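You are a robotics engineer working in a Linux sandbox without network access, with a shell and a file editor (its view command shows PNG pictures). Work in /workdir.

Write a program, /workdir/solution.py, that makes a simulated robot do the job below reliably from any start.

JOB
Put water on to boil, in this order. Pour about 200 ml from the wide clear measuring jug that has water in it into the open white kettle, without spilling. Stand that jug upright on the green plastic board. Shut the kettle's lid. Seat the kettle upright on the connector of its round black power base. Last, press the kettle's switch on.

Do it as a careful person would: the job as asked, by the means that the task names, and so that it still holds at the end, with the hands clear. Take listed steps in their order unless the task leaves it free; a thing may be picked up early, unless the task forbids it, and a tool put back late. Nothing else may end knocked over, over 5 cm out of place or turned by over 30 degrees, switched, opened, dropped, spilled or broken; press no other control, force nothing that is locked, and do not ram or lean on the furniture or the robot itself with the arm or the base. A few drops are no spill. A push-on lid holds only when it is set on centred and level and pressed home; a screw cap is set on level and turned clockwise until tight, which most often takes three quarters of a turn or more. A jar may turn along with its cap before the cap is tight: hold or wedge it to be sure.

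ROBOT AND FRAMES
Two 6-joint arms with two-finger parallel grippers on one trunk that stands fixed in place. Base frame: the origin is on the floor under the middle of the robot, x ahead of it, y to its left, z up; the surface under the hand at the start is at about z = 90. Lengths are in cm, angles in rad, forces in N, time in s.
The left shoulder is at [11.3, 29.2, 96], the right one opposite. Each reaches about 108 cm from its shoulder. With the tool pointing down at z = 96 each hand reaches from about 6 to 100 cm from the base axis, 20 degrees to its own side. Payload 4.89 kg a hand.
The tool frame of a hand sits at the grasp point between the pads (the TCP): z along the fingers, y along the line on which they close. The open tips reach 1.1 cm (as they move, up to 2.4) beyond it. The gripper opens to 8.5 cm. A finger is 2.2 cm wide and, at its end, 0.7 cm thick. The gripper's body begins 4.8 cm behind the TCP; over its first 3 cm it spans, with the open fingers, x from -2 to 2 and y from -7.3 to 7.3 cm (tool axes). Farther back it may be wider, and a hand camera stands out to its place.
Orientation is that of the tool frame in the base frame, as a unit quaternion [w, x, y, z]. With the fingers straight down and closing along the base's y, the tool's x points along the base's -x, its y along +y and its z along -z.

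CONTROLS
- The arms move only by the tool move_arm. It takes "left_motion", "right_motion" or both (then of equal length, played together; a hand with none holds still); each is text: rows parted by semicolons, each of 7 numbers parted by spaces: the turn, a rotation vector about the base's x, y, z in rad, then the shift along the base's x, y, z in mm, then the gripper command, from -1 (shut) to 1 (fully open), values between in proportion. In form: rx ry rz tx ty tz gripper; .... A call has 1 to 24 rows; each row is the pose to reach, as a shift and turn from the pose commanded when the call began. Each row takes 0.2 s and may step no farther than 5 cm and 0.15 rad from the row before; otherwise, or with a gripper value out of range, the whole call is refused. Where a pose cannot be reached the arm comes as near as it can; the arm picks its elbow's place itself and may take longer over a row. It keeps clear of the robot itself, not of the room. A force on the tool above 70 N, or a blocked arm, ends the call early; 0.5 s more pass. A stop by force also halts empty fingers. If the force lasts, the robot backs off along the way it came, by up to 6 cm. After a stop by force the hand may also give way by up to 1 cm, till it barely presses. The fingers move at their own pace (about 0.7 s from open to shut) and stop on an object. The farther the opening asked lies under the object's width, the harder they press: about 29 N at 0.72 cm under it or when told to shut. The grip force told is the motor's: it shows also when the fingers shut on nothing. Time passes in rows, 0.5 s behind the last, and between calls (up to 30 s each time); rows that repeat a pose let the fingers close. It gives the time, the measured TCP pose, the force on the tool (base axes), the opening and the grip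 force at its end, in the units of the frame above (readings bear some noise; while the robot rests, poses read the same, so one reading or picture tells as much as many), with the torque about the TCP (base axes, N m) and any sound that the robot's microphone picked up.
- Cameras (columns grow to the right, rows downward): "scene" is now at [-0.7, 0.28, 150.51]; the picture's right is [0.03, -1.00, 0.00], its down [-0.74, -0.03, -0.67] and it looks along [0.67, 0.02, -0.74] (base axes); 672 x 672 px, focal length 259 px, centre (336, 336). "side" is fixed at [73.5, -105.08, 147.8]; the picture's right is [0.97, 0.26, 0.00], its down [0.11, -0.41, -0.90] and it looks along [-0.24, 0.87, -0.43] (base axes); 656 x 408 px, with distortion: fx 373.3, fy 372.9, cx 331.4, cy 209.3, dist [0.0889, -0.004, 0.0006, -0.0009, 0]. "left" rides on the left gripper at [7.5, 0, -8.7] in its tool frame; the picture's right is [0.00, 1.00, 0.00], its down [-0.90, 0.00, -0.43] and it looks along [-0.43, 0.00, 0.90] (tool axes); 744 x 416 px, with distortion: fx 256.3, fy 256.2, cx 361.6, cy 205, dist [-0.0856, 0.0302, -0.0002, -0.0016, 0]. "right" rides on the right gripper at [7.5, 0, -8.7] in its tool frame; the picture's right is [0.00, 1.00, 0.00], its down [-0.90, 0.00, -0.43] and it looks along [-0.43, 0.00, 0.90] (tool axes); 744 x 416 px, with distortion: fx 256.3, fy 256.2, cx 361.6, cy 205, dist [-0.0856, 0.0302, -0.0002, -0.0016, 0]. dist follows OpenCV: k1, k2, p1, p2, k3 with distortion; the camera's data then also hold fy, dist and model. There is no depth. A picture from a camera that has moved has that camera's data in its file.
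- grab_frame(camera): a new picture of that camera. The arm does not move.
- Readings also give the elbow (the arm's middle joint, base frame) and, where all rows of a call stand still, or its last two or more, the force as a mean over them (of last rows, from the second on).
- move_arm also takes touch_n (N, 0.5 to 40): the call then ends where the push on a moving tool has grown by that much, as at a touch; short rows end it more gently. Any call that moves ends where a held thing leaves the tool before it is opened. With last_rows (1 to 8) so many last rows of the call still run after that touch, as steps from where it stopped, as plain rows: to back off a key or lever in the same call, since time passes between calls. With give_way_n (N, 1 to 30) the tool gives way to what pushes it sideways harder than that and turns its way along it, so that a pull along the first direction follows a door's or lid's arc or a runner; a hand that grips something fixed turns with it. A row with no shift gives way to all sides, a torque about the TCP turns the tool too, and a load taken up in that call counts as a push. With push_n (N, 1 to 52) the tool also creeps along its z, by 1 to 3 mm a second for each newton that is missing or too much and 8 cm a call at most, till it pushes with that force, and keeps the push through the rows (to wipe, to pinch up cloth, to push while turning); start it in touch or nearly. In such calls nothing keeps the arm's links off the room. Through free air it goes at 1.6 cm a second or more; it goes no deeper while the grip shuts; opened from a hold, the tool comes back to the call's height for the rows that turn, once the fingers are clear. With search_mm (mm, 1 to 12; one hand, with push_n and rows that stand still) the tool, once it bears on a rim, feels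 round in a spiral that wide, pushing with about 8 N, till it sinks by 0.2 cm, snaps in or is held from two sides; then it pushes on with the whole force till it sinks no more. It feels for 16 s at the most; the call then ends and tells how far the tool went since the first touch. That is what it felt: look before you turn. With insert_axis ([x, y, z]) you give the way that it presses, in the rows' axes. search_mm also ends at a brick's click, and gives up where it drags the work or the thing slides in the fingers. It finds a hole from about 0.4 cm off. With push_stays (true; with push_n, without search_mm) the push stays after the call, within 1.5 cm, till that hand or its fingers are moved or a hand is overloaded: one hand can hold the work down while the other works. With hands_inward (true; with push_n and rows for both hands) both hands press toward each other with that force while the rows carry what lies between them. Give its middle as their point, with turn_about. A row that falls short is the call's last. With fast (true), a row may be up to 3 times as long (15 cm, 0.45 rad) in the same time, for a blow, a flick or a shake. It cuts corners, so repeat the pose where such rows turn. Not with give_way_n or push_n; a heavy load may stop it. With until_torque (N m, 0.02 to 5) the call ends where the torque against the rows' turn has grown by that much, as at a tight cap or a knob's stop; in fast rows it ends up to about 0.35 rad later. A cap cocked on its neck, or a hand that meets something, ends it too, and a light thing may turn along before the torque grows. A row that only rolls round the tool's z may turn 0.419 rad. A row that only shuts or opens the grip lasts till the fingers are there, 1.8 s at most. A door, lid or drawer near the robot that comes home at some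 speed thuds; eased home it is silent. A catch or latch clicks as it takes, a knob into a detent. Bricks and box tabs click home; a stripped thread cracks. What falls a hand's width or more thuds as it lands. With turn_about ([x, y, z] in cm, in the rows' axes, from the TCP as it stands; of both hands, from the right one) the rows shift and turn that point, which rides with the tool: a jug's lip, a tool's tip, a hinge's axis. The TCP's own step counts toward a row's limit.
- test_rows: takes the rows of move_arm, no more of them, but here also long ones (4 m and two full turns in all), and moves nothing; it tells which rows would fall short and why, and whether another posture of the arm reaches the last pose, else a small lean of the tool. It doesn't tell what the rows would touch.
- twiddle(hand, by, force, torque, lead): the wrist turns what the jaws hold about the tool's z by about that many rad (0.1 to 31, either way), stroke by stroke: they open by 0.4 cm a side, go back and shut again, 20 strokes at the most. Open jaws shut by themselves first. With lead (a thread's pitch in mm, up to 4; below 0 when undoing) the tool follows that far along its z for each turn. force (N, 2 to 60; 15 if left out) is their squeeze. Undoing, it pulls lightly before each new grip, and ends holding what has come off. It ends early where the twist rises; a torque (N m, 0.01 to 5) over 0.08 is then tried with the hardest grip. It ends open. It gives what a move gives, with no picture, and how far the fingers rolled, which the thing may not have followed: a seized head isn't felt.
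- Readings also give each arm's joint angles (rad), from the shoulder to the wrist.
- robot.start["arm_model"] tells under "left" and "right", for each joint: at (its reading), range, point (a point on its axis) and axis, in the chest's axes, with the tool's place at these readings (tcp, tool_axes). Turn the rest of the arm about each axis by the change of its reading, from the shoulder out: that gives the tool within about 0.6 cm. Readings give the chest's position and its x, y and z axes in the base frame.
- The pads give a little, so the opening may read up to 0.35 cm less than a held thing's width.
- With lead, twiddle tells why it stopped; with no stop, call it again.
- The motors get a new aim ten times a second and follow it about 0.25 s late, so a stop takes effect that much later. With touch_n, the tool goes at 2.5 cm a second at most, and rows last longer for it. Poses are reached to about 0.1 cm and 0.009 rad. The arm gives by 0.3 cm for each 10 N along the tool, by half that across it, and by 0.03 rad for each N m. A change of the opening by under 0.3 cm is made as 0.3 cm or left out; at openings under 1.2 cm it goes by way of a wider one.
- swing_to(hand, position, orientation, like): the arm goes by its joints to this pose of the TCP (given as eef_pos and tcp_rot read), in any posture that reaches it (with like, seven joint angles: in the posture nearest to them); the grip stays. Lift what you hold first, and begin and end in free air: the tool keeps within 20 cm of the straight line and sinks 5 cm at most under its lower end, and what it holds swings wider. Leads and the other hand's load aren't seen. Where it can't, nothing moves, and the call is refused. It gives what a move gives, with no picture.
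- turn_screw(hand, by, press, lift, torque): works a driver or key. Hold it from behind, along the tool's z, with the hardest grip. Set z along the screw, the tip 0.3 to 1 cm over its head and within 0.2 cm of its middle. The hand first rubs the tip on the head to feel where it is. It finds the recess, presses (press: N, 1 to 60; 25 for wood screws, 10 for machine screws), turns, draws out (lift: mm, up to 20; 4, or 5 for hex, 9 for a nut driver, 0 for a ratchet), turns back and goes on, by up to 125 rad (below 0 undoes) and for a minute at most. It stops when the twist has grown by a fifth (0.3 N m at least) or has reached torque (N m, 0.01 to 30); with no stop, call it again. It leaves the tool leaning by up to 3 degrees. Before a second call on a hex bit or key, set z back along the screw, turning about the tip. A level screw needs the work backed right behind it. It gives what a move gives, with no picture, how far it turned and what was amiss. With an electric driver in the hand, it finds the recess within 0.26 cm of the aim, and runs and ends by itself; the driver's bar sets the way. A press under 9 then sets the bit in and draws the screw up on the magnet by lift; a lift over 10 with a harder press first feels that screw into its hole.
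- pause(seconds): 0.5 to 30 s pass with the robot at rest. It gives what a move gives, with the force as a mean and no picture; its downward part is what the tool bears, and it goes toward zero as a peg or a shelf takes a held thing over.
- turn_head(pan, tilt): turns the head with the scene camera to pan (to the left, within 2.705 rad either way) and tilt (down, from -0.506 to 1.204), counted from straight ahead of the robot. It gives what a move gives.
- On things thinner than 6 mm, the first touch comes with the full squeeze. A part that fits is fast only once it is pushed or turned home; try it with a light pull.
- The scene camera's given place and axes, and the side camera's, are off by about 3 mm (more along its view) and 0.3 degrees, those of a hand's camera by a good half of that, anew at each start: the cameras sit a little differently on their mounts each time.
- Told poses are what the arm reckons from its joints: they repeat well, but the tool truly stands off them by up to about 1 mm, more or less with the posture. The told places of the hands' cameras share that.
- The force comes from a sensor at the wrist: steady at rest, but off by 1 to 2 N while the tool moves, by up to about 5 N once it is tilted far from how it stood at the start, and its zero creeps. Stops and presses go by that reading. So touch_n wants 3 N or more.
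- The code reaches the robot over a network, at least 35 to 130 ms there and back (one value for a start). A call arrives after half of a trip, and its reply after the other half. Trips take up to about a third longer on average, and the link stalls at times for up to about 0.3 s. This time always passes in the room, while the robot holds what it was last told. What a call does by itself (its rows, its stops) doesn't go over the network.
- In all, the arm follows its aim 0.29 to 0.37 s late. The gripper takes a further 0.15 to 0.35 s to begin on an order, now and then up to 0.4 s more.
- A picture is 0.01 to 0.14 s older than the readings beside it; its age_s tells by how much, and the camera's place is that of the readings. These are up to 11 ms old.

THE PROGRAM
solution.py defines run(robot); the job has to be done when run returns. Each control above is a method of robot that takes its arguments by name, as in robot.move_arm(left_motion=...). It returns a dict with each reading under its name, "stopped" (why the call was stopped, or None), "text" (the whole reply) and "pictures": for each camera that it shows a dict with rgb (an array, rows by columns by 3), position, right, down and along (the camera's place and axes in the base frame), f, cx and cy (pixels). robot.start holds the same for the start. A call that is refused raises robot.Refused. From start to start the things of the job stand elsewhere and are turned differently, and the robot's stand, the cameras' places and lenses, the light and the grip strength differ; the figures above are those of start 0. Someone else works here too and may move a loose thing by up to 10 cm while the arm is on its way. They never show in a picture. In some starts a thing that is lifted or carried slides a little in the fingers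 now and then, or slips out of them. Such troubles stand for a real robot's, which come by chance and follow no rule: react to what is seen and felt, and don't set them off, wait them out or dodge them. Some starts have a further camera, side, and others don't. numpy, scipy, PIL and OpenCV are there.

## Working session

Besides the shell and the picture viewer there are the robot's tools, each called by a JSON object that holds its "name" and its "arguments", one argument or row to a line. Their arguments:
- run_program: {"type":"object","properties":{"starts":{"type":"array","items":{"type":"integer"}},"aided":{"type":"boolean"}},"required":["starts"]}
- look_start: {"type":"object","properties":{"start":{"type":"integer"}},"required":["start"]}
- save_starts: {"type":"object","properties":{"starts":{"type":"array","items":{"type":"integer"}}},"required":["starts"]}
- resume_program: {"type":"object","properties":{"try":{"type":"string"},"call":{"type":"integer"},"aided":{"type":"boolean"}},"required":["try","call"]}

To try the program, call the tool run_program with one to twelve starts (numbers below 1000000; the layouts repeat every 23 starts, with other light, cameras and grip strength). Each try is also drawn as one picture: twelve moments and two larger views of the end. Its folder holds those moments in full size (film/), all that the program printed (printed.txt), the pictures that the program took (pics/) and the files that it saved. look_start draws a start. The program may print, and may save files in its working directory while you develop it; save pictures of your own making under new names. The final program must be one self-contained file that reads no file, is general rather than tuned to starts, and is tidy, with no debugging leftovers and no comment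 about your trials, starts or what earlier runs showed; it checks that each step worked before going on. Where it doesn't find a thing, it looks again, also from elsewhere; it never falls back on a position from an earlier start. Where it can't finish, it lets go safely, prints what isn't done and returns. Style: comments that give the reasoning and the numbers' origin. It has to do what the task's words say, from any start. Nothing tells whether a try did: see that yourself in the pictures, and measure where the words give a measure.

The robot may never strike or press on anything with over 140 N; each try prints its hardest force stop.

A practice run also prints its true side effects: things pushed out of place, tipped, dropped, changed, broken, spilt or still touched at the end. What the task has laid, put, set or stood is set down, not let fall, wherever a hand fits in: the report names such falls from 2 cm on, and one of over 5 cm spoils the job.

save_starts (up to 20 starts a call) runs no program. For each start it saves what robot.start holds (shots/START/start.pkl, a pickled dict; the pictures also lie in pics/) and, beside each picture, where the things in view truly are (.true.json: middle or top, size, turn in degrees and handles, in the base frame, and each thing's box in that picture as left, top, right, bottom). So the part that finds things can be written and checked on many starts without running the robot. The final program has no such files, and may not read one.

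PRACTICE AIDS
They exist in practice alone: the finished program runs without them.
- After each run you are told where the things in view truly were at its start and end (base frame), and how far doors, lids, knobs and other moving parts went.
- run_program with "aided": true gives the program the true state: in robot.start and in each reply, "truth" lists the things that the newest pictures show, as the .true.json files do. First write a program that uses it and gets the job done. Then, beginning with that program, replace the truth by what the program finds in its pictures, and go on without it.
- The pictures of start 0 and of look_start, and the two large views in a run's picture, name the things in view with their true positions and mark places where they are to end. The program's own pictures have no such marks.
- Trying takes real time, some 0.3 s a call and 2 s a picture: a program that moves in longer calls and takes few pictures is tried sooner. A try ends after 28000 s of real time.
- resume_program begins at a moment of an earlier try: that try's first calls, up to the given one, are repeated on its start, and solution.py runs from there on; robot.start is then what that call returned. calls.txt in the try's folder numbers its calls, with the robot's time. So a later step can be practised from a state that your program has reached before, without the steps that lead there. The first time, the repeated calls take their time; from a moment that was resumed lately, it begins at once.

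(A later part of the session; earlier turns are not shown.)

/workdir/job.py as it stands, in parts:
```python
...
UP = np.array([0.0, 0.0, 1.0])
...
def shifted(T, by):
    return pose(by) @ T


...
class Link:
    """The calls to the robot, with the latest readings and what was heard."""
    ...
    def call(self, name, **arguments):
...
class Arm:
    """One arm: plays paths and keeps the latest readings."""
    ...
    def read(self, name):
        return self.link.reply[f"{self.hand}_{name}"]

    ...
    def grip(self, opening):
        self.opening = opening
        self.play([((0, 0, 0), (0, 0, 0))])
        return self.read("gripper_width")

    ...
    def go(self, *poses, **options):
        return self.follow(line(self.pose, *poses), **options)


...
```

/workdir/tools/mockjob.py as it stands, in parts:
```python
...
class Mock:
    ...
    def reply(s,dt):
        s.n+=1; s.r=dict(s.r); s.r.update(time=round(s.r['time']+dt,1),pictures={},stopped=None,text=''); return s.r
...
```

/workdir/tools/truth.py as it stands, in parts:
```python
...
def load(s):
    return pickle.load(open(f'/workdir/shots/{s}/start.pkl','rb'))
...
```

```bash
cd /workdir; cat src/h_steps.py; cat devjob.py
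```

```text
# ---------------------------------------------------------------- the job
WANTED = 200.0  # millilitres
TRIES = 12  # for each step; every slide in the fingers takes one


class Job(Worker):
    """The steps. Each can begin again from whatever state an upset has left."""

    def __init__(self, robot):
        super().__init__(robot)
        self.filled = self.water = None  # millilitres in the jug, at first and now

    def attempt(self, step):
        for tries_left in reversed(range(TRIES)):
            try:
                return step()
            except Upset as upset:
                self.recover()
                if not tries_left:
                    raise
                print(f"Going on from a new look: {upset}.")

    def survey(self):
        start = self.link.robot.start
        first = [self.picture(camera, start) for camera in ("scene", "left", "right")]
        # The robot stands within a hand's breadth of the same place before the counter.
        corner, rated = find_round(kitchen_outline, (98, 72), (122, 96), COUNTER, first[:1])
        for pan in (0.3, 0.0, 0.6):
            if rated < 0.17:
                self.link.call("turn_head", pan=pan, tilt=0.65)
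                corner, rated = find_round(kitchen_outline, (90, 64), (130, 104), COUNTER, [self.look("scene")])
        if rated < 0.17:
            raise Unfinished("the counter cannot be made out")
        self.corner = corner[:3, 3]
        for thing in (KETTLE, JUG, BOARD):
            if thing not in self.at:
                self.locate(thing, first)
        self.park(self.right)

    # ------------------------------------------------------------ pouring
    def measure_water(self):
        """Read the water's shore line in the tipped jug, at two tilts or more; None if it stays in doubt."""
        volumes = np.arange(10, 500, 2.0)
        ratings = []
        for tilt in JUG.lean + rad([0, 7, 12, -7, 3]):
            jug = self.at[JUG]
            if abs(tilt_of(jug) - tilt) > rad(2):
                rise = 5 * max(np.sin(tilt) - np.sin(tilt_of(jug)), 0)
                self.lead(line(jug, leaning(jug[:3, 3] + rise * UP, yaw_of(jug), tilt)), turn=0.05)
            self.link.call("pause", seconds=2)  # for the water to come to rest
            picture = self.check_hold()
            ratings.append(shore_ratings(self.at[JUG], picture, volumes))
            # A shore line rates 0.2 or more, the jug's printed scale and reflections 0.11 at most.
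            if len(ratings) > 1 and np.mean(ratings, 0).max() > 0.17 - 0.015 * len(ratings):
                return volumes[np.mean(ratings, 0).argmax()]
        return None

    def wet(self):
        """A tilt safely short of that at which the water runs; the jug is taken as half full till measured."""
        return np.clip(tilt_for(300 if self.water is None else self.water) - rad(8), rad(35), rad(60))

    def way_to_pour(self, arm, start, grip):
        return plan_pour(arm.hand, start, grip, self.at[KETTLE], self.wet(), self.obstacles_at_work(arm, JUG))

    def way_to_board(self, arm, start, grip):
        return self.plan_to(JUG, board_spots(self.at[BOARD]))(arm, start, grip)

    def tip_out(self, yaw, keep):
        """Tip the jug over the kettle until it can hold only `keep` ml, and tip it back."""
        kettle, wet, end = self.at[KETTLE], self.wet(), min(tilt_for(keep), STEEPEST)

        def tip(to, turn):
            self.lead(pour_path(kettle, yaw, np.linspace(tilt_of(self.at[JUG]), to, 20), wet), turn=turn)

        try:
            tip(wet, 0.04)
            self.watch(KETTLE, [self.look("scene"), self.check_hold()], must_see=True)
            # Under 2 degrees a second keeps the stream thin. Between stretches the grip is measured anew.
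            for _ in range(12):
                now = tilt_of(self.at[JUG])
                if now > end - rad(0.4):
                    break
                tip(min(end, now + rad(7)), 0.006)
                self.check_hold()
            self.link.call("pause", seconds=5)  # for the last of it to run over the lip
            self.check_hold()
            self.water = min(self.water, retained(max(tilt_of(self.at[JUG]), end)))
        finally:
            if self.holds():
                tip(wet, 0.04)
                tip(JUG.lean, 0.06)

    def pour(self):
        if self.filled is None:
            self.fetch(JUG, self.way_to_pour, then=self.way_to_board)
            self.filled = self.water = self.measure_water()
            if self.filled is None:
                raise Unfinished("the water in the jug cannot be made out")
        keep = max(self.filled - WANTED, 0)
        for _ in range(3):
            yaw, route = self.fetch(JUG, self.way_to_pour)
            self.carry(route, KETTLE)
            self.tip_out(yaw, keep)
            # A rest of under 25 ml hardly reaches the wall; then what the tilt has left has to do.
            seen = self.measure_water() if self.water > 25 else None
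            if seen is not None and abs(seen - self.water) < 45:
                self.water = seen
            short = WANTED - (self.filled - self.water)
            if short < 18 or keep <= 0:
                break
            keep -= short
        print(f"Poured about {self.filled - self.water:.0f} of {self.filled:.0f} ml.")
        if abs(short) > 40:
            print("Not done as asked: that is not about 200 ml.")

    def stand_jug_on_board(self):
        self.set_down(*self.fetch(JUG, self.way_to_board), BOARD)
        if not self.on_board(self.at[JUG], JUG_FOOT + 1):
            raise Upset("the jug does not stand well on the board")

    # ------------------------------------------------------------ the kettle
    def see_lid(self, picture):
        """Tell by a picture whether the lid is up or down."""
        def support(angle):
            outline = partial(kettle_outline, lid_angle=angle)
            return evidence(outline, refine(outline, self.at[KETTLE], [picture], (0.3, 0.3, 0, 0, 0, 0.03))[0], [picture])
        self.lid_angle = max((LID_OPEN, 0.0), key=support)

    def shut_lid(self):
        """Push the lid over. It falls shut and its catch clicks; without a click it is pressed home."""
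        self.look_closely(KETTLE)
        clicks = self.link.clicks
        if self.lid_angle:
            arm, path = self.begin_poke(lid_paths(self.at[KETTLE]), rad([82, 60]))
            arm.follow(path, step=0.5, touch_n=6)
            self.link.call("pause", seconds=1)
            arm.go(shifted(arm.pose, 4 * UP))
            self.see_lid(self.look(arm.hand))
            if self.link.clicks > clicks:
                self.lid_angle = 0.0
            elif self.lid_angle:
                raise Upset("the lid is still up")
        if self.link.clicks == clicks:
            arm, path = self.begin_poke(lid_pressing_paths(self.at[KETTLE]), [0.0])
            arm.follow(path, step=0.2, touch_n=15)
            pressed = self.link.reply["stopped"]
            arm.go(path[0], step=1)
            if not pressed:
                self.lid_angle = LID_OPEN
                raise Upset("the lid is not down")

    def look_at_base(self):
        """Look from where the hand will seat the kettle: so the errors of its camera and its arm cancel."""
        spots = base_spots(self.at[BASE])
        for arm, grip, spot in itertools.product((self.left, self.right), KETTLE.grips, spots):
            if room_to_take(arm.hand, spot, grip, self.obstacles_at_work(arm, None)) > 2:
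                arm.grip(OPENING)
                self.reach(arm, shifted(spot @ grip, LIFT * UP))
                self.locate(BASE, [self.look(arm.hand)])
                return

    def seat_kettle(self):
        if BASE not in self.at:
            if self.held or self.at_the_back(KETTLE):  # it has been badly seated, and hides the base
                self.set_down(*self.fetch(KETTLE, self.plan_aside(KETTLE)))
            self.locate(BASE, [])
            self.look_at_base()
        # The kettle has to be turned so that a finger can get at its switch afterwards.
        spots = [(poke[0], at) for at in base_spots(self.at[BASE])
                 if (poke := self.plan_poke(switch_paths(at), at, [0.0]))]
        spots = [spot for spot in spots if spot[0] < cheapest(spots)[0] + 60]
        goal, route = self.fetch(KETTLE, self.plan_to(KETTLE, spots))
        self.carry(route)
        base = self.at.pop(BASE)  # if this fails, the base is in doubt and is looked for anew
        self.lower(goal)
        # The dish leaves the foot 0.6 cm of play, and a cord that lies in it tilts the kettle by up to 5 degrees.
        if not within(goal, self.at[KETTLE], 1.6, 10):
            raise Upset("the kettle does not sit in the middle of its base")
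        self.at[BASE] = base

    def press_switch(self):
        """The switch clicks as it goes down. Off the connector it does not stay, and clicks again."""
        if BASE not in self.at:
            self.attempt(self.seat_kettle)
        arm, path = self.begin_poke(switch_paths(self.at[KETTLE]), [0.0])
        clicks = self.link.clicks
        arm.follow(path, step=0.15, touch_n=9)
        arm.go(shifted(arm.pose, 3 * UP), path[0], step=1)
        self.link.call("pause", seconds=2)
        if self.link.clicks == clicks:
            self.look_closely(KETTLE)
            raise Upset("the switch has not gone down")
        if (self.link.clicks - clicks) % 2 == 0:
            del self.at[BASE]
            raise Upset("the switch has sprung back, so the kettle is not on the connector")

    def withdraw(self):
        """Stand down what is still held, and take both hands away."""
        if self.held:
            way = self.plan_aside(self.held)(self.holder, self.at[self.held], self.grip)
            if not way:
                raise Unfinished(f"there is no safe place for {self.held.name}")
            self.set_down(*way[1:])
        if self.corner is not None:
            self.park(self.left)
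            self.park(self.right)


def run(robot):
    job = Job(robot)
    steps = [("finding the things", job.survey), ("pouring the water", job.pour),
             ("standing the jug on the board", job.stand_jug_on_board), ("shutting the lid", job.shut_lid),
             ("seating the kettle", job.seat_kettle), ("pressing the switch", job.press_switch)]
    try:
        while steps:
            job.attempt(steps[0][1])
            del steps[0]
        print("The kettle is on.")
    except Unfinished as reason:
        print(f"Not done, since {reason}: {', '.join(name for name, _ in steps)}.")
    try:
        job.attempt(job.withdraw)
    except Unfinished as reason:
        print(f"The hands are not clear, since {reason}.")
"""Development wrapper: logs calls, sightings against the truth, and saves what each picture truly shows."""
from devlib import *
import job as J, json, re, traceback
class DLink(Link):
    def __init__(s,robot):
        super().__init__(robot); s.T={}; s.note(robot.start); s.n=0; s.log=[]
    def note(s,r):
        for t in r.get('truth') or []: s.T[t['name']]=t
    def call(s,name,**kw):
        r=super().call(name,**kw); s.note(r); s.n+=1
        h=[l for l in r['text'].splitlines() if l.startswith('heard')]
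        if r['stopped'] or h:
            hand='right' if 'right_motion' in kw else 'left'
            print(f'   [{s.n}] t={s.reply["time"]}',str(r['stopped'])[:70],h,s.reply[hand+'_eef_pos'],s.reply[hand+'_contact_force'])
        return r
_follow=Arm.follow
def follow(s,path,*a,**k):
    ok=_follow(s,path,*a,**k)
    if not ok and not s.link.reply['stopped']: print(f'   [{s.link.n}] FELL SHORT',s.hand,s.joints,s.pose[:3,3],'goal',path[-1][:3,3],inverse(s.hand,path[-1]),'|',s.link.reply['text'][:400])
    return ok
Arm.follow=follow
NAMES={JUG:'measuring jug',KETTLE:'kettle',BOARD:'plastic board',BASE:'kettle base'}
def perr(A,P):
    D=np.linalg.inv(P)@A; return f'{D[:3,3]} {np.degrees(Rotation.from_matrix(D[:3,:3]).as_rotvec()).round(1)}'
def callers(): return [f.name for f in traceback.extract_stack() if f.filename.endswith('/job.py')]
class DJob(Job):
    def __init__(s,robot):
        super().__init__(robot); s.link=DLink(robot); s.left.link=s.right.link=s.link; s.meta=[]
    def say(s,*a): print(f'[{s.link.n}] t={s.link.reply["time"]}',*a,flush=True)
    def terr(s,v,at=None):
        at=s.at[v] if at is None else at
        o=f'{at[:3,3].round(1)} y{np.degrees(yaw_of(at)):.0f} t{np.degrees(tilt_of(at)):.1f}'
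        if NAMES[v] not in s.link.T: return o
        if v in (BOARD,BASE): return o+f' err {at[:2,3]-s.link.T[NAMES[v]]["centre"][:2]}'
        return o+f' err {perr(at,true_pose(s.link.T,NAMES[v]))}'
    def look(s,c):
        p=super().look(c); r=s.link.reply
        s.meta.append(dict(n=s.link.n,camera=c,by=callers()[-4:],T=dict(s.link.T),corner=None if s.corner is None else s.corner.tolist(),water=(s.filled,s.water),held=s.held and s.held.name,holder=s.holder and s.holder.hand,lid=s.lid_angle,
            at={v.name:a.tolist() for v,a in s.at.items()},grip=None if s.grip is None else s.grip.tolist(),
            r={k:r[k] for k in r if k.endswith(('joint angles','gripper_width','eef_pos','tcp_rot','contact_force')) or k=='time'}))
        json.dump(s.meta,open('meta.json','w')); return p
    def spot(s,thing,pictures,anywhere=False):
        at=super().spot(thing,pictures,anywhere)
        s.say('  spot',thing.name[4:],'/'.join(callers()[-2:]),len(pictures),'NONE' if at is None else f'{s.terr(thing,at)} ev {evidence(s.outline(thing),at,pictures,thing.channel,CLUTTER):.0f}')
        return at
    def check_hold(s):
        r=super().check_hold(); s.say('  hold',s.terr(s.held),'grip',s.grip[[0,2],3],round(np.degrees(np.arcsin(-s.grip[2,2])),1),s.holder.read('gripper_width')); return r
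    def measure_water(s):
        v=super().measure_water(); s.say('water',v); return v
    def take(s,v,arm,g):
        s.say('take',arm.hand,v.name,round(np.degrees(np.arcsin(-g[2,2]))),'cam',np.sign(g[2,0])); super().take(v,arm,g)
    def carry(s,route,onto=None):
        s.say('carry to',onto and onto.name,route[-1][:3,3],round(np.degrees(yaw_of(route[-1]))),'route',len(route),'z',route[:,2,3].max().round()); super().carry(route,onto)
    def let_go(s,arm):
        if s.held: s.say('let go',s.terr(s.held),arm.read('contact_force'))
        super().let_go(arm)
    def begin_poke(s,*a):
        arm,path=super().begin_poke(*a); s.say('poke',arm.hand,'z',path[0][:3,2],'x',path[0][:3,0]); return arm,path
    def attempt(s,step):
        s.say('=====',step.__name__); return super().attempt(step)
    def look_from(s,arm,*a):
        r=super().look_from(arm,*a)
        if not r: s.say('NO VIEW',arm.hand,callers()[-2:])
        return r
def run(robot):
    J.Job=DJob; t=time.process_time(); print('wall',time.strftime('%T'))
    try: J.run(robot)
    except Exception: traceback.print_exc(file=sys.stdout)
    print('cpu',round(time.process_time()-t),'wall',time.strftime('%T'))
def restore(robot,run,n):
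    import glob
    run=glob.glob(f'/workdir/runs/{run}*')[0]; s=int(run.split('start')[-1]); m=[m for m in json.load(open(run+'/meta.json')) if m['n']<=n][-1]
    j=DJob(robot); j.link.T={**m['T'],**j.link.T}; V={v.name:v for v in NAMES}
    j.at={V[k]:np.array(a) for k,a in m['at'].items()}; j.lid_angle=m['lid']; j.corner=np.array(m['corner'])
    j.filled,j.water=m['water']; j.link.n=n
    if m['held']:
        j.held=V[m['held']]; j.holder=getattr(j,m['holder']); j.grip=np.array(m['grip']); j.holder.opening=0
    return j
```

```bash
cd /workdir; cut -c1-210 runs/017_start13/printed.txt
```

```text
wall 00:25:35
[0] t=0.0 ===== survey
[0] t=0.0   spot kettle survey/locate 3 [42.7 20.2 90. ] y-98 t0.0 err [0.22 0.04 0.  ] [0.  0.  0.4] ev 85
[0] t=0.0   spot jug survey/locate 3 [49.3 -5.4 90. ] y2 t0.0 err [ 0.28 -0.13  0.05] [0.  0.  0.3] ev 34
[0] t=0.0   spot board survey/locate 3 [ 49.  -36.2  91.1] y90 t0.0 err [ 0.15 -0.23] ev 112
[2] t=31.9 ===== pour
[5] t=35.8   spot jug look_closely/locate 2 [48.8 -5.2 90. ] y1 t0.0 err [-0.22  0.09  0.05] [ 0.  0. -0.] ev 36
[5] t=35.8 take left the jug 65 cam 1.0
[8] t=47.4   spot jug take/locate 1 [49.1 -5.6 90. ] y2 t0.0 err [-0.   -0.37  0.05] [0.  0.  0.3] ev 19
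[14] t=58.8   hold [49.4 -5.8 93.2] y2 t0.8 err [ 0.16 -0.18  0.24] [ 0.5 -0.3  0.6] grip [ 7.5  12.33] 64.8 2.12
[17] t=66.4   hold [49.4 -5.8 95.6] y2 t30.0 err [ 0.1  -0.31  0.25] [0.1 0.1 0.2] grip [ 7.49 12.35] 64.7 2.12
[20] t=71.9   hold [49.4 -5.9 96.1] y2 t36.9 err [ 0.06 -0.27  0.3 ] [ 0.   0.7 -0.3] grip [ 7.48 12.36] 64.7 2.12
[20] t=71.9 water 262.0
[20] t=71.9 carry to the kettle [ 59.39  33.21 106.51] 38 route 26 z 107.0
[22] t=76.9   hold [ 56.9   0.9 106.6] y11 t30.1 err [ 0.1  -0.36  0.26] [0.2 0.4 0.6] grip [ 7.47 12.37] 64.6 2.12
[23] t=76.9   spot kettle carry/watch 2 [42.7 20.4 90. ] y-101 t0.0 err [0.08 0.1  0.  ] [ 0.   0.  -2.3] ev 33
[25] t=83.3   hold [ 66.4  17.1 107. ] y25 t30.2 err [ 0.05 -0.33  0.23] [0.2 0.4 0.3] grip [ 7.48 12.39] 64.8 2.12
[26] t=83.3   spot kettle carry/watch 2 [43.2 20.6 90. ] y-99 t0.0 err [-0.24  0.53  0.  ] [ 0.   0.  -0.5] ev 31
[28] t=90.1   hold [ 59.4  33.2 106.6] y37 t30.1 err [ 0.15 -0.4   0.28] [ 0.1  0.1 -0.2] grip [ 7.5  12.33] 64.4 2.12
[29] t=90.1   spot kettle carry/watch 2 [43.2 20.6 90. ] y-99 t0.0 err [-0.24  0.52  0.  ] [ 0.   0.  -0.4] ev 32
[32] t=96.7   hold [ 56.4  30.9 111.9] y37 t54.4 err [ 0.11 -0.48  0.3 ] [-1.8  0.2 -1.5] grip [ 7.49 12.35] 64.4 2.12
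[32] t=96.7   spot kettle tip_out/watch 2 [43.2 20.6 90. ] y-98 t0.0 err [-0.23  0.52  0.  ] [0.  0.  0.2] ev 31
[34] t=107.2   hold [ 56.6  31.  113. ] y38 t61.2 err [ 0.16 -0.48  0.21] [-0.8  0.  -0.5] grip [ 7.49 12.34] 64.4 2.12
[36] t=113.2   hold [ 56.5  31.1 114.3] y37 t68.3 err [ 0.2  -0.6   0.18] [-1.8 -0.6 -0.9] grip [ 7.49 12.38] 64.6 2.12
[38] t=119.0   hold [ 56.4  30.8 115.4] y38 t74.9 err [ 0.25 -0.92  0.17] [-4.5 -0.9 -1.3] grip [ 7.5  12.39] 64.5 2.12
[40] t=125.2   hold [ 56.4  30.8 115.5] y38 t75.1 err [ 0.16 -0.92  0.3 ] [-4.3  0.  -1.1] grip [ 7.5  12.39] 64.6 2.12
[44] t=134.5   hold [ 59.5  33.2 106.6] y38 t30.2 err [ 0.13 -0.46  0.3 ] [-0.6  0.1 -0.9] grip [ 7.5  12.36] 64.6 2.12
[47] t=139.9   hold [ 59.4  33.2 107.1] y38 t36.6 err [ 0.15 -0.4   0.29] [-0.5 -0.1 -1. ] grip [ 7.5  12.35] 64.5 2.12
[47] t=139.9 water 64.0
Poured about 198 of 262 ml.
[47] t=139.9 ===== stand_jug_on_board
[47] t=139.9 carry to None [46.45 40.18 93.  ] 30 route 20 z 107.0
[49] t=149.0   hold [ 51.2  36.1 106.9] y35 t30.2 err [ 0.08 -0.41  0.28] [-0.7 -0.  -1. ] grip [ 7.49 12.37] 64.7 2.12
[51] t=152.2   hold [46.7 39.7 97.8] y31 t30.2 err [ 0.17 -0.43  0.3 ] [-0.3  0.1 -0.5] grip [ 7.48 12.32] 64.4 2.12
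[53] t=155.7   hold [46.3 40.2 93. ] y30 t0.3 err [ 0.03 -0.3   0.3 ] [-0.1  0.3 -1. ] grip [ 7.49 12.35] 64.7 2.12
   [55] t=161.3 stopped in row 13 (left hand): the force on the tool changed by as muc [] [52.71, 44.3, 102.62] [0.1, -0.2, -1.6]
[55] t=161.3 let go [46.4 40.1 90.3] y30 t0.1 err [ 0.1  -0.36  0.23] [ 0.1  0.1 -0.6] [0.1, -0.2, -1.6]
[58] t=165.5   spot jug lower/locate 1 [46.4 40.  90. ] y32 t0.0 err [ 0.02 -0.51  0.05] [0.  0.  1.1] ev 20
[61] t=168.6   spot jug look_closely/locate 2 [46.6 40.2 90. ] y31 t0.0 err [ 0.25 -0.43  0.05] [0.  0.  0.6] ev 45
[61] t=168.6 take left the jug 55 cam 1.0
[64] t=176.9   spot jug take/locate 1 [46.2 39.9 90. ] y31 t0.0 err [-0.19 -0.44  0.05] [0.  0.  0.5] ev 25
[70] t=189.2   hold [46.3 39.7 93.3] y31 t0.4 err [ 0.04 -0.29  0.32] [0.4 0.2 0.4] grip [ 7.81 12.32] 55.5 2.16
[70] t=189.2 carry to the board [ 48.96 -28.23  94.1 ] 165 route 53 z 107.0
[72] t=194.1   hold [49.7 39.2 98.8] y19 t29.7 err [ 0.1  -0.33  0.31] [ 0.3  0.5 -0.1] grip [ 7.78 12.33] 55.3 2.12
[73] t=194.1   spot board carry/watch 2 [ 49.1 -36.   91.1] y90 t0.0 err [0.33 0.03] ev 42
[75] t=201.4   hold [ 65.   30.2 106.7] y-30 t34.3 err [ 0.18 -0.31  0.26] [-0.6  0.2 -0. ] grip [ 7.93 12.61] 51.1 2.16
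Going on from a new look: the jug has slid in the fingers.
[75] t=201.4 carry to the board [ 48.96 -32.23  94.1 ] 120 route 37 z 107.0
[77] t=205.5   hold [ 66.2  15.5 107. ] y0 t30.2 err [ 0.22 -0.31  0.17] [ 0.2 -0.1  0.2] grip [ 7.94 12.64] 51.1 2.16
[78] t=205.5   spot board carry/watch 2 [ 48.9 -36.   91.1] y90 t0.0 err [0.14 0.04] ev 47
[80] t=214.1   hold [ 57.7   1.9 106.7] y37 t33.3 err [ 0.13 -0.33  0.29] [ 0.4  0.4 -0.4] grip [ 8.16 12.82] 47.6 2.16
[81] t=214.1   spot board carry/watch 2 [ 49.1 -36.   91.1] y90 t0.0 err [0.26 0.  ] ev 49
[83] t=222.3   hold [ 49.9 -10.6 103.7] y73 t33.0 err [ 0.21 -0.54  0.3 ] [-0.4 -0.2 -0.1] grip [ 8.36 12.97] 44.8 2.16
Going on from a new look: the jug has slid in the fingers.
[83] t=222.3 carry to the board [ 48.96 -28.23  94.1 ] 165 route 55 z 107.0
[85] t=227.2   hold [ 48.6  -6.4 105.6] y40 t29.8 err [ 0.14 -0.42  0.31] [-0.6  0.4 -0.7] grip [ 8.33 12.99] 44.8 2.16
[86] t=227.2   spot board carry/watch 2 [ 49.1 -36.1  91.1] y90 t0.0 err [ 0.28 -0.06] ev 53
[88] t=236.2   hold [ 46.2  -4.4 106.6] y-6 t30.2 err [ 0.19 -0.37  0.21] [-0.3 -0.4 -0.2] grip [ 8.3  13.02] 44.9 2.16
[89] t=236.2   spot board carry/watch 2 [ 48.8 -36.4  91.1] y90 t0.0 err [ 0.03 -0.45] ev 61
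[91] t=246.0   hold [ 46.9 -10.2 104.2] y-52 t29.9 err [ 0.13 -0.3   0.27] [0.1 0.4 0.1] grip [ 8.29 13.03] 44.9 2.16
[92] t=246.0   spot board carry/watch 2 [ 48.6 -36.   91.1] y90 t0.0 err [-0.19  0.04] ev 36
[94] t=254.1   hold [ 47.4 -15.2 102.1] y-92 t30.0 err [ 0.14 -0.3   0.24] [-0.3  0.1 -0.5] grip [ 8.33 13.01] 45.0 2.16
[95] t=254.1   spot board carry/watch 2 [ 48.9 -36.   91.1] y91 t0.0 err [0.08 0.04] ev 34
[97] t=261.3   hold [ 48.1 -20.9  99.6] y-137 t30.1 err [ 0.02 -0.25  0.31] [-0.8  0.1  0. ] grip [ 8.45 12.97] 44.8 2.16
[98] t=261.3   spot board carry/watch 2 [ 48.8 -35.8  91.1] y90 t0.0 err [-0.04  0.18] ev 39
[100] t=269.9   hold [ 48.8 -26.8  97.1] y177 t30.0 err [ 0.05 -0.17  0.3 ] [0.7 0.1 1.1] grip [ 8.48 12.96] 44.8 2.16
[101] t=269.9   spot board carry/watch 2 [ 49.  -35.6  91.1] y90 t0.0 err [0.22 0.36] ev 59
[103] t=278.1   hold [ 49.  -28.1  94. ] y165 t0.4 err [-0.02 -0.28  0.29] [-0.2 -0.   0.5] grip [ 8.53 12.97] 44.7 2.16
[104] t=278.1   spot board carry/watch 2 [ 49.1 -35.7  91.1] y90 t0.0 err [0.25 0.33] ev 44
   [106] t=287.4 stopped in row 13 (left hand): the force on the tool changed by as muc [] [40.67, -26.18, 104.33] [3.4, 0.4, -0.7]
[106] t=287.4 let go [ 49.1 -28.2  91.4] y165 t0.6 err [-0.1  -0.34  0.29] [-0.2  0.5  0.9] [3.4, 0.4, -0.7]
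[109] t=291.8   spot jug lower/locate 1 [ 49.2 -28.3  91.1] y164 t0.0 err [-0.3  -0.36  0.05] [ 0.   0.  -0.4] ev 15
[109] t=291.8 ===== shut_lid
[113] t=302.0   spot kettle look_closely/locate 2 [42.6 20.2 90. ] y-98 t0.0 err [0.28 0.02 0.  ] [0.  0.  0.3] ev 44
[116] t=313.3   spot kettle shut_lid/begin_poke 1 NONE
[116] t=313.3 poke left z [ 0.02  0.17 -0.98] x [0.14 0.97 0.17]
   [118] t=322.5 stopped in row 14 (left hand): the force on the tool changed by as muc [] [42.3, 17.59, 120.94] [-0.2, 1.3, 2.1]
   [120] t=325.6 None ['heard: click'] [42.27, 17.51, 124.72] [-0.7, 0.3, 0.1]
[121] t=325.6 ===== seat_kettle
[124] t=331.8   spot power base seat_kettle/locate 1 [98.4 17.4 90.2] y0 t1.5 err [ 0.16 -0.35] ev 18
[127] t=335.8   spot power base look_at_base/locate 1 [98.1 17.4 90.4] y0 t1.8 err [-0.1  -0.28] ev 30
[130] t=347.3   spot kettle look_closely/locate 2 [42.5 20.4 90. ] y-100 t0.0 err [ 0.1  -0.16  0.  ] [ 0.   0.  -1.8] ev 39
[130] t=347.3 take left the kettle 73 cam -1.0
[134] t=359.0   spot kettle take/locate 1 [43.2 20.3 90. ] y-100 t0.0 err [0.11 0.51 0.  ] [ 0.   0.  -1.2] ev 37
[140] t=372.0   hold [43.7 20.3 93.1] y-99 t1.1 err [0.11 0.55 0.17] [ 1.  -0.1 -0. ] grip [ 7.73 16.06] 73.2 2.41
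[140] t=372.0 carry to None [98.15 17.42 95.  ] -170 route 31 z 104.0
[142] t=375.8   hold [ 46.6  18.5 103.5] y-115 t5.3 err [0.16 0.43 0.04] [ 0.1  0.2 -0.2] grip [ 7.79 16.4 ] 67.3 2.44
Going on from a new look: the kettle has slid in the fingers.
[142] t=375.8 carry to None [98.15 17.42 95.  ] -160 route 26 z 104.0
[144] t=388.3   hold [ 61.5  16.3 103.5] y-128 t6.7 err [-0.03  0.46  0.04] [0.3 0.8 0.1] grip [ 7.89 16.6 ] 60.7 2.31
Going on from a new look: the kettle has slid in the fingers.
[144] t=388.3 carry to None [98.15 17.42 95.  ] -150 route 21 z 104.0
[146] t=399.6   hold [ 70.1  17.3 104.4] y-134 t0.3 err [-0.    0.42  0.05] [ 0.1  1.  -0.3] grip [ 7.92 16.61] 60.7 2.31
[148] t=404.2   hold [ 86.8  17.5 104. ] y-142 t0.1 err [0.1  0.34 0.01] [-0.1  0.   0.1] grip [ 7.93 16.6 ] 60.7 2.31
[150] t=409.0   hold [98.1 17.4 95.1] y-150 t0.2 err [ 0.17  0.42 -0.03] [-0.1 -0.2 -0.3] grip [ 7.96 16.59] 60.6 2.31
   [152] t=415.1 stopped in row 14 (left hand): the force on the tool changed by as muc [] [90.95, 13.71, 109.02] [0.5, -0.3, -4.5]
[152] t=415.1 let go [98.2 17.6 92.5] y-150 t0.9 err [-0.06  0.49  0.04] [-0.3  0.8  0.1] [0.5, -0.3, -4.5]
[155] t=420.7   spot kettle lower/locate 1 [98.6 17.1 92.4] y-156 t4.2 err [-0.02 -0.38  0.07] [-4.2  0.4 -0.4] ev 41
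[155] t=420.7 ===== press_switch
[158] t=428.8   spot kettle press_switch/begin_poke 1 [98.2 17.4 92.6] y-155 t5.3 err [ 0.24 -0.77  0.31] [-5.3 -0.5  0.6] ev 23
[158] t=428.8 poke left z [ 0.28 -0.2  -0.94] x [-0.95 -0.19 -0.24]
   [160] t=441.4 None ['heard: click'] [89.79, 23.62, 96.3] [1.5, 0.0, 4.5]
The kettle is on.
[162] t=446.6 ===== withdraw
cpu 171 wall 00:42:06
```

```bash
cd /workdir; grep -n "FELL\|Going on\|water\|Poured\|NONE\|NO VIEW\|cpu" runs/017_start{14,28,11}/printed.txt | cut -c1-260
```

```text
runs/017_start14/printed.txt:13:[19] t=65.8 water 250.0
runs/017_start14/printed.txt:27:[43] t=123.4 water 52.0
runs/017_start14/printed.txt:28:Poured about 198 of 250 ml.
runs/017_start14/printed.txt:56:[93] t=247.9   spot kettle lower/locate 1 NONE
runs/017_start14/printed.txt:76:cpu 110 wall 00:38:02
runs/017_start28/printed.txt:13:[21] t=80.5 water 272.0
runs/017_start28/printed.txt:29:[48] t=147.6 water 64.0
runs/017_start28/printed.txt:30:Poured about 208 of 272 ml.
runs/017_start28/printed.txt:48:[74] t=214.4   spot kettle shut_lid/begin_poke 1 NONE
runs/017_start28/printed.txt:72:cpu 120 wall 00:38:34
runs/017_start11/printed.txt:13:[20] t=64.7 water 284.0
runs/017_start11/printed.txt:27:[44] t=120.5 water 76.0
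runs/017_start11/printed.txt:28:Poured about 208 of 284 ml.
runs/017_start11/printed.txt:66:cpu 96 wall 00:37:26
```

```bash
cd /workdir; awk 'length>120{print FILENAME":"FNR": "length}' src/*.py; cat tools/sub.py; head -c 1500 runs/017_start13/calls.txt; ls runs/017_start13; cat runs/017_start13/*.txt | grep -i -n "side eff\|true" | head
```

```text
src/c_things.py:12: 121
src/c_things.py:14: 125
src/d_vision.py:50: 121
src/h_steps.py:126: 122
def sub(f,*pairs):
    s=open('/workdir/src/'+f).read()
    for a,b in zip(pairs[::2],pairs[1::2]):
        assert s.count(a)==1,(f,a,s.count(a)); s=s.replace(a,b)
    open('/workdir/src/'+f,'w').write(s)
1 26.9 s move_arm
2 31.9 s move_arm
3 35.8 s move_arm
4 35.9 s grab_frame
5 36.0 s grab_frame
6 43.3 s move_arm
7 47.4 s move_arm
8 47.5 s grab_frame
9 50.0 s move_arm
10 54.8 s move_arm
11 54.9 s grab_frame
12 56.6 s move_arm
13 58.8 s move_arm
14 58.9 s grab_frame
15 63.9 s move_arm
16 66.4 s pause
17 66.5 s grab_frame
18 69.3 s move_arm
19 71.9 s pause
20 72.0 s grab_frame
21 76.9 s move_arm
22 77.0 s grab_frame
23 77.4 s grab_frame
24 83.3 s move_arm
25 83.4 s grab_frame
26 84.1 s grab_frame
27 90.1 s move_arm
28 90.2 s grab_frame
29 90.8 s grab_frame
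30 96.7 s move_arm
31 96.7 s grab_frame
32 96.9 s grab_frame
33 107.2 s move_arm
34 107.3 s grab_frame
35 113.2 s move_arm
36 113.2 s grab_frame
37 119.0 s move_arm
38 119.1 s grab_frame
39 125.2 s pause
40 125.2 s grab_frame
41 129.1 s move_arm
42 131.9 s move_arm
43 134.5 s pause
44 134.6 s grab_frame
45 137.3 s move_arm
46 139.9 s pause
47 140.0 s grab_frame
48 149.0 s move_arm
49 149.1 s grab_frame
50 152.2 s move_arm
51 152.3 s grab_frame
52 155.7 s move_arm
53 155.7 s grab_frame
54 158.1 s move_arm
55 161.3 s move_arm
56 162.9 s move_arm
57 165.5 s move_arm
58 165.6 s grab_frame
59 168.6 s move_arm
60 168.7 s grab_frame
61 168.9 s grab_frame
62 174.9 s move_arm
63 176.9 s move_arm
64 177.0 s grab_frame
65 179.4 s move_arm
66 184.4 s move_arm
67 184.5 s grab_frame
68 187.0 s move_arm
69 189.2 s move_arm
70 189.3 s grab_frame
71 194.1 s move_arm
72 194.2 s grab_frame
73 195.0 s grab_frame
74 201.4 s move_arm
75 201.5 s gcalls.txt
film
film.png
meta.json
pics
printed.txt
solution.py
```

```bash
cd /workdir; cat > tools/weigh.py <<'E'
import json,glob,sys
for d in sorted(glob.glob('runs/01[67]*')):
    try: M=json.load(open(d+'/meta.json'))
    except: continue
    print(d)
    for m in M:
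        by=m['by']
        if ('take' in by or 'lower' in by or (m['held'] and 'carry' in by)) :
            h=m['holder'] or m['camera']
            if h=='scene' or m['camera']=='scene': continue
            if m['held'] and 'carry' in by:
                import numpy as np
                if np.array(m['at'][m['held']])[2,2]<0.99 or m['held']=='the kettle': continue
            print('  ',m['n'],m['r']['time'],by[-3:],m['held'],m['r'][h+'_contact_force'],m['water'])
E
python tools/weigh.py | cut -c1-150 | head -90
```

```text
runs/016_start0
   7 43.6 ['pour', 'fetch', 'take'] None [-0.5, 0.6, 0.3] [None, None]
   10 51.3 ['pour', 'fetch', 'take'] None [-0.2, 0.3, 0.2] [None, None]
   13 56.0 ['fetch', 'take', 'check_hold'] the jug [-0.4, 0.2, -5.2] [None, None]
   54 150.4 ['set_down', 'carry', 'check_hold'] the jug [0.4, 1.2, -1.6] [248.0, 56.0]
   84 223.2 ['seat_kettle', 'fetch', 'take'] None [0.5, 0.4, 0.6] [248.0, 56.0]
   87 230.9 ['seat_kettle', 'fetch', 'take'] None [-0.1, 2.2, 1.9] [248.0, 56.0]
   90 235.3 ['fetch', 'take', 'check_hold'] the kettle [0.5, 0.1, -10.6] [248.0, 56.0]
runs/016_start13
   8 48.6 ['pour', 'fetch', 'take'] None [-0.2, -0.1, 0.5] [None, None]
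   11 56.8 ['pour', 'fetch', 'take'] None [-0.4, 0.3, 0.5] [None, None]
   14 60.9 ['fetch', 'take', 'check_hold'] the jug [-0.8, 0.4, -4.2] [None, None]
   53 155.0 ['set_down', 'carry', 'check_hold'] the jug [-0.2, 0.0, -2.4] [264.0, 68.0]
   64 174.6 ['stand_jug_on_board', 'fetch', 'take'] None [0.4, -0.2, -0.3] [264.0, 68.0]
   67 182.4 ['stand_jug_on_board', 'fetch', 'take'] None [1.0, 0.7, 0.0] [264.0, 68.0]
   70 187.2 ['fetch', 'take', 'check_hold'] the jug [0.3, 0.1, -3.7] [264.0, 68.0]
   87 231.6 ['set_down', 'carry', 'check_hold'] the jug [3.2, 0.7, -3.9] [264.0, 68.0]
   89 234.5 ['set_down', 'carry', 'check_hold'] the jug [3.3, 1.3, -4.2] [264.0, 68.0]
   130 325.8 ['seat_kettle', 'fetch', 'take'] None [-0.8, 0.9, 0.8] [264.0, 68.0]
   133 334.5 ['seat_kettle', 'fetch', 'take'] None [-0.4, 0.4, 0.7] [264.0, 68.0]
   136 338.6 ['fetch', 'take', 'check_hold'] the kettle [-0.6, 1.1, -10.6] [264.0, 68.0]
runs/016_start6
   8 42.5 ['pour', 'fetch', 'take'] None [-0.5, -0.2, 0.1] [None, None]
   11 50.1 ['pour', 'fetch', 'take'] None [-0.2, -0.3, 0.2] [None, None]
   14 54.1 ['fetch', 'take', 'check_hold'] the jug [-0.3, -0.3, -4.2] [None, None]
   57 154.7 ['set_down', 'carry', 'check_hold'] the jug [-1.1, -1.2, -1.3] [244.0, 42.0]
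   87 218.0 ['seat_kettle', 'fetch', 'take'] None [0.2, 0.0, 0.8] [244.0, 42.0]
   90 225.8 ['seat_kettle', 'fetch', 'take'] None [0.1, 0.4, 0.6] [244.0, 42.0]
   93 230.2 ['fetch', 'take', 'check_hold'] the kettle [0.9, -0.6, -10.7] [244.0, 42.0]
   106 254.5 ['seat_kettle', 'fetch', 'take'] None [-0.1, -0.6, 0.9] [244.0, 42.0]
   109 262.1 ['seat_kettle', 'fetch', 'take'] None [0.1, 0.0, 0.7] [244.0, 42.0]
   112 266.0 ['fetch', 'take', 'check_hold'] the kettle [0.0, -0.1, -10.7] [244.0, 42.0]
   125 291.1 ['seat_kettle', 'fetch', 'take'] None [0.2, 0.1, 0.8] [244.0, 42.0]
   128 299.0 ['seat_kettle', 'fetch', 'take'] None [-0.2, -0.1, 0.5] [244.0, 42.0]
   131 303.1 ['fetch', 'take', 'check_hold'] the kettle [0.2, -0.2, -10.8] [244.0, 42.0]
   144 328.2 ['seat_kettle', 'fetch', 'take'] None [-0.3, 0.4, 0.6] [244.0, 42.0]
   147 335.9 ['seat_kettle', 'fetch', 'take'] None [0.1, 0.1, 1.0] [244.0, 42.0]
   150 339.7 ['fetch', 'take', 'check_hold'] the kettle [0.7, 0.3, -10.7] [244.0, 42.0]
runs/017_start11
   8 41.8 ['pour', 'fetch', 'take'] None [-0.5, 0.1, 0.7] [None, None]
   11 48.8 ['pour', 'fetch', 'take'] None [-0.6, 0.5, 0.2] [None, None]
   14 52.7 ['fetch', 'take', 'check_hold'] the jug [-0.7, 0.7, -4.4] [None, None]
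   52 141.4 ['set_down', 'carry', 'check_hold'] the jug [-1.5, 0.8, -2.4] [284.0, 76.0]
   58 154.4 ['stand_jug_on_board', 'set_down', 'lower'] None [-1.3, 1.2, -0.1] [284.0, 76.0]
   82 222.1 ['seat_kettle', 'fetch', 'take'] None [0.4, 1.0, -0.4] [284.0, 76.0]
   85 230.1 ['seat_kettle', 'fetch', 'take'] None [-0.3, 0.9, -0.2] [284.0, 76.0]
   88 234.1 ['fetch', 'take', 'check_hold'] the kettle [-0.2, 1.1, -11.5] [284.0, 76.0]
   101 262.1 ['attempt', 'seat_kettle', 'lower'] None [-0.5, 0.7, 0.2] [284.0, 76.0]
runs/017_start13
   8 47.4 ['pour', 'fetch', 'take'] None [-0.6, 0.6, -0.2] [None, None]
   11 54.8 ['pour', 'fetch', 'take'] None [-0.5, 0.6, 1.0] [None, None]
   14 58.8 ['fetch', 'take', 'check_hold'] the jug [-0.9, 0.8, -4.0] [None, None]
   53 155.7 ['set_down', 'carry', 'check_hold'] the jug [-0.2, -0.5, -2.2] [262.0, 64.0]
   58 165.5 ['fetch', 'set_down', 'lower'] None [0.5, 0.4, -0.8] [262.0, 64.0]
   64 176.9 ['stand_jug_on_board', 'fetch', 'take'] None [0.6, 0.1, -0.2] [262.0, 64.0]
   67 184.4 ['stand_jug_on_board', 'fetch', 'take'] None [0.6, 0.1, 0.0] [262.0, 64.0]
   70 189.2 ['fetch', 'take', 'check_hold'] the jug [0.5, 0.9, -3.8] [262.0, 64.0]
   103 278.1 ['set_down', 'carry', 'check_hold'] the jug [3.0, 1.0, -4.0] [262.0, 64.0]
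   109 291.8 ['stand_jug_on_board', 'set_down', 'lower'] None [3.4, 1.1, -1.9] [262.0, 64.0]
   134 359.0 ['seat_kettle', 'fetch', 'take'] None [-0.8, 0.5, 1.2] [262.0, 64.0]
   137 367.2 ['seat_kettle', 'fetch', 'take'] None [-0.3, 0.2, 0.9] [262.0, 64.0]
   140 372.0 ['fetch', 'take', 'check_hold'] the kettle [-0.8, 0.5, -10.0] [262.0, 64.0]
   155 420.7 ['attempt', 'seat_kettle', 'lower'] None [0.6, 0.6, -0.3] [262.0, 64.0]
runs/017_start14
   7 41.4 ['pour', 'fetch', 'take'] None [0.1, -0.1, 0.0] [None, None]
   10 48.9 ['pour', 'fetch', 'take'] None [0.5, -0.6, 0.7] [None, None]
   13 53.3 ['fetch', 'take', 'check_hold'] the jug [0.2, -0.2, -4.5] [None, None]
   51 146.4 ['set_down', 'carry', 'check_hold'] the jug [-0.3, -0.8, -1.1] [250.0, 52.0]
   57 160.4 ['stand_jug_on_board', 'set_down', 'lower'] None [-0.1, -1.0, 0.9] [250.0, 52.0]
   80 220.6 ['seat_kettle', 'fetch', 'take'] None [0.0, 0.1, 0.1] [250.0, 52.0]
   83 228.7 ['seat_kettle', 'fetch', 'take'] None [1.0, -0.1, 0.4] [250.0, 52.0]
   86 232.8 ['fetch', 'take', 'check_hold'] the kettle [1.2, -0.3, -10.2] [250.0, 52.0]
   93 247.9 ['fetch', 'set_down', 'lower'] None [0.4, -0.5, 0.3] [250.0, 52.0]
   95 252.9 ['lower', 'locate', 'look_from'] None [1.0, -0.3, 0.5] [250.0, 52.0]
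   102 270.6 ['seat_kettle', 'fetch', 'take'] None [0.9, 0.1, 0.8] [250.0, 52.0]
   105 278.4 ['seat_kettle', 'fetch', 'take'] None [0.8, -0.4, 1.2] [250.0, 52.0]
   108 283.1 ['fetch', 'take', 'check_hold'] the kettle [0.4, -0.1, -10.1] [250.0, 52.0]
   121 313.0 ['attempt', 'seat_kettle', 'lower'] None [-0.2, -1.2, 0.2] [250.0, 52.0]
runs/017_start28
   9 54.6 ['pour', 'fetch', 'take'] None [1.3, -1.8, -3.8] [None, None]
   12 62.3 ['pour', 'fetch', 'take'] None [1.1, -1.8, -3.3] [None, None]
   15 66.9 ['fetch', 'take', 'check_hold'] the jug [0.9, -1.7, -8.6] [None, None]
   62 181.8 ['set_down', 'carry', 'check_hold'] the jug [2.2, -1.8, -5.5] [272.0, 64.0]
   68 195.8 ['stand_jug_on_board', 'set_down', 'lower'] None [1.9, -1.8, -3.8] [272.0, 64.0]
   92 264.3 ['seat_kettle', 'fetch', 'take'] None [-0.2, 0.6, 2.2] [272.0, 64.0]
   95 272.7 ['seat_kettle', 'fetch', 'take'] None [0.5, 0.8, 2.2] [272.0, 64.0]
   98 277.2 ['fetch', 'take', 'check_hold'] the kettle [0.2, 1.2, -9.2] [272.0, 64.0]
   111 308.5 ['attempt', 'seat_kettle', 'lower'] None [1.4, -0.1, -2.4] [272.0, 64.0]
```

```bash
cd /workdir; cat > solution.py <<'E'
import sys; sys.path.insert(0,'/workdir')
from job import *
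def run(robot):
    L=Link(robot); a=Arm(L,'left'); a.opening=0; top=a.pose
    def F(tag):
        out=[]
        for s in (0.5,2,2):
            L.call('pause',seconds=s); out.append(a.read('contact_force')[2])
        print(tag,L.reply['time'],out,a.read('torque'),a.read('gripper_width'))
    for k in range(4):
        F('hang up  ')
        a.go(shifted(top,-1.5*UP),step=0.7); F('hang down')
        a.go(shifted(top,-3.0*UP),step=0.3); a.grip(4.5); F('free     ')
        a.grip(0); a.go(top,step=0.7)
E
```

```text
(no output)
```

{"name": "resume_program", "arguments": {
  "try": "017_start13",
  "call": 14
}}

```text
start 13: the program ran to its end; ended at 174 s after 56 calls; force stops 0; side effects: measuring jug is still touched; picture: runs/018_start13/film.png
truly, at the start (base frame, cm): measuring jug middle [50.6, -5.2, 97.2], turned 1.0 degrees; kettle middle [42.2, 17.4, 99.8], turned -99.0 degrees; plastic board middle [48.8, -36.0, 90.5], turned -90.0 degrees; kettle lid middle [41.9, 15.2, 115.6], turned to 81.8 degrees (shut 0.0, open 82.0); kettle base middle [98.2, 17.7, 91.5], turned 100.0 degrees; kettle switch middle [32.3, 16.5, 92.2], turned to 0.0 degrees (shut 0.0, open 14.0)
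truly, at the end (base frame, cm): measuring jug middle [50.7, -5.7, 100.2], turned 1.0 degrees; kettle middle [42.2, 17.4, 99.8], turned -99.0 degrees; plastic board middle [48.8, -36.0, 90.5], turned -90.0 degrees; kettle lid middle [41.9, 15.2, 115.6], turned to 81.8 degrees (shut 0.0, open 82.0); kettle base middle [98.2, 17.7, 91.5], turned 100.0 degrees; kettle switch middle [32.3, 16.5, 92.2], turned to 0.0 degrees (shut 0.0, open 14.0); porridge bowl middle [70.5, -6.5, 93.4], turned -90.0 degrees; used fork middle [70.0, 6.0, 91.1], turned -6.0 degrees; greasy spoon middle [70.0, 11.0, 90.9], turned 3.0 degrees; used side plate middle [73.0, -27.0, 91.0], turned -90.0 degrees; tomato middle [84.4, -10.2, 92.6]; mug of coffee middle [69.0, 21.5, 94.7], turned -120.0 degrees; top drawer middle [57.5, -31.6, 77.4], slid to 0.0 (shut 0.0, open 42.0); dial middle [81.0, 26.0, 94.8], turned to 0.0 degrees (shut 0.0, open 355.0); kitchen timer middle [81.0, 26.0, 91.7], turned -90.0 degrees; water jug middle [98.0, -19.0, 100.5], turned -70.0 degrees
truly, parts that move: kettle lid turns from 0 (shut) to 82 (open) degrees: 81.8 at the start, 81.8 to 81.8 on the way, 81.8 at the end; kettle switch turns from 0 (shut) to 14 (open) degrees: 0 at the start, 0 to 0 on the way, 0 at the end; dial turns from 0 (shut) to 355 (open) degrees: 0 at the start, 0 to 0 on the way, 0 at the end; top drawer slides from 0 (shut) to 420 (open) mm: 0 at the start, 0 to 0 on the way, 0 at the end
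hang up   65.2 [-4.0, -3.6, -3.7] [-0.08, -0.48, 0.06] 2.12
hang down 73.2 [-3.2, -3.4, -3.1] [0.0, -0.5, 0.06] 2.12
free      83.2 [0.5, 0.4, 0.5] [0.01, -0.15, 0.03] 4.52
hang up   93.9 [-3.8, -4.0, -3.9] [0.08, -0.33, -0.02] 2.12
hang down 102.0 [-3.8, -4.3, -3.8] [0.06, -0.44, 0.02] 2.12
free      112.5 [0.2, 0.4, 0.3] [0.01, -0.09, 0.04] 4.52
hang up   123.2 [-3.8, -3.5, -3.6] [0.04, -0.42, 0.02] 2.12
hang down 131.3 [-3.3, -3.1, -3.4] [0.01, -0.45, 0.05] 2.12
free      141.1 [0.5, 0.6, 0.6] [-0.03, -0.15, 0.07] 4.52
hang up   151.8 [-4.1, -4.5, -4.4] [-0.02, -0.41, 0.03] 2.12
hang down 159.8 [-3.3, -3.7, -3.3] [-0.02, -0.5, 0.06] 2.12
free      170.0 [0.6, 0.6, 0.9] [-0.09, -0.1, 0.08] 4.52
```

{"name": "resume_program", "arguments": {
  "try": "017_start13",
  "call": 70
}}

```text
start 13: the program ran to its end; ended at 305 s after 56 calls; force stops 0; side effects: measuring jug is still touched; picture: runs/019_start13/film.png
truly, at the start (base frame, cm): measuring jug middle [50.6, -5.2, 97.2], turned 1.0 degrees; kettle middle [42.2, 17.4, 99.8], turned -99.0 degrees; plastic board middle [48.8, -36.0, 90.5], turned -90.0 degrees; kettle lid middle [41.9, 15.2, 115.6], turned to 81.8 degrees (shut 0.0, open 82.0); kettle base middle [98.2, 17.7, 91.5], turned 100.0 degrees; kettle switch middle [32.3, 16.5, 92.2], turned to 0.0 degrees (shut 0.0, open 14.0)
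truly, at the end (base frame, cm): measuring jug middle [46.6, 40.2, 98.8], turned 31.0 degrees; kettle middle [42.2, 17.4, 99.8], turned -99.0 degrees; plastic board middle [48.8, -36.0, 90.5], turned -90.0 degrees; kettle lid middle [41.9, 15.2, 115.6], turned to 81.8 degrees (shut 0.0, open 82.0); kettle base middle [98.2, 17.7, 91.5], turned 100.0 degrees; kettle switch middle [32.3, 16.5, 92.2], turned to 0.0 degrees (shut 0.0, open 14.0); dish cloth middle [69.5, 42.7, 90.4], its own corners [[60.0, 52.2, 90.3], [60.1, 33.3, 90.4], [79.0, 33.6, 90.3], [78.7, 51.9, 90.3]], 100% lying open; kitchen scale tare button middle [64.7, 62.0, 91.9], slid to -0.0 (shut 0.0, open 0.2); mug of coffee middle [69.0, 21.5, 94.7], turned -120.0 degrees; blender speed dial middle [83.7, 42.0, 98.5], turned to 0.0 degrees (shut 0.0, open 120.0); kitchen scale middle [73.0, 68.0, 90.9], turned -87.0 degrees; dial middle [81.0, 26.0, 94.8], turned to 0.0 degrees (shut 0.0, open 355.0); kitchen timer middle [81.0, 26.0, 91.7], turned -90.0 degrees; blender middle [93.0, 42.0, 97.5], turned -90.0 degrees; greasy spoon middle [70.0, 11.0, 90.9], turned 3.0 degrees; blender jug middle [93.0, 39.5, 115.3], turned -90.0 degrees
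truly, parts that move: kettle lid turns from 0 (shut) to 82 (open) degrees: 81.8 at the start, 81.8 to 81.8 on the way, 81.8 at the end; kettle switch turns from 0 (shut) to 14 (open) degrees: 0 at the start, 0 to 0 on the way, 0 at the end; top drawer slides from 0 (shut) to 420 (open) mm: 0 at the start, 0 to 0 on the way, 0 at the end; dial turns from 0 (shut) to 355 (open) degrees: 0 at the start, 0 to 0 on the way, 0 at the end; blender speed dial turns from 0 (shut) to 120 (open) degrees: 0 at the start, 0 to 0 on the way, 0 at the end; kitchen scale tare button slides from 0 (shut) to 2 (open) mm: -0 at the start, -0 to -0 on the way, -0 at the end
hang up   195.5 [-3.3, -3.4, -3.2] [-0.09, -0.08, 0.08] 2.16
hang down 203.6 [5.0, 4.5, 3.9] [-0.15, 0.31, 0.01] 2.16
free      214.8 [0.4, 0.3, 0.2] [-0.05, 0.0, 0.06] 4.52
hang up   225.0 [-3.5, -2.9, -2.7] [0.0, -0.11, 0.05] 2.16
hang down 232.6 [-2.8, -2.5, -2.2] [0.08, -0.19, 0.04] 2.16
free      243.5 [-0.4, -0.6, -0.2] [-0.07, 0.01, 0.07] 4.52
hang up   253.3 [-2.6, -2.8, -2.8] [0.06, -0.04, 0.0] 2.16
hang down 260.9 [-2.4, -2.2, -2.6] [0.02, -0.07, 0.05] 2.16
free      271.8 [0.3, 0.4, 0.0] [-0.07, -0.03, 0.09] 4.52
hang up   282.3 [-3.3, -2.8, -2.9] [-0.03, -0.13, 0.08] 2.16
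hang down 290.1 [-2.6, -2.8, -2.7] [0.02, -0.2, 0.1] 2.16
free      300.9 [-0.7, -0.3, -0.6] [-0.14, 0.04, 0.1] 4.52
```

```bash
cd /workdir; ls runs/019_start13 runs/019_start13/film runs/019_start13/pics | head -50; python - <<'E'
import json,glob
for f in sorted(glob.glob('shots/13/pics/*.true.json')):
    for t in json.load(open(f)):
        print(f[-25:],t)
E
```

```text
runs/019_start13:
calls.txt
film
film.png
pics
printed.txt
solution.py

runs/019_start13/film:
00_59s.png
01_69s.png
02_90s.png
03_107s.png
04_125s.png
05_140s.png
06_169s.png
07_189s.png
08_212s.png
09_237s.png
10_280s.png
11_305s.png

runs/019_start13/pics:
094_left.json
094_left.png
3/pics/000_left.true.json time_s
3/pics/000_left.true.json things
/pics/000_right.true.json time_s
/pics/000_right.true.json things
/pics/000_scene.true.json time_s
/pics/000_scene.true.json things
3/pics/000_side.true.json time_s
3/pics/000_side.true.json things
```

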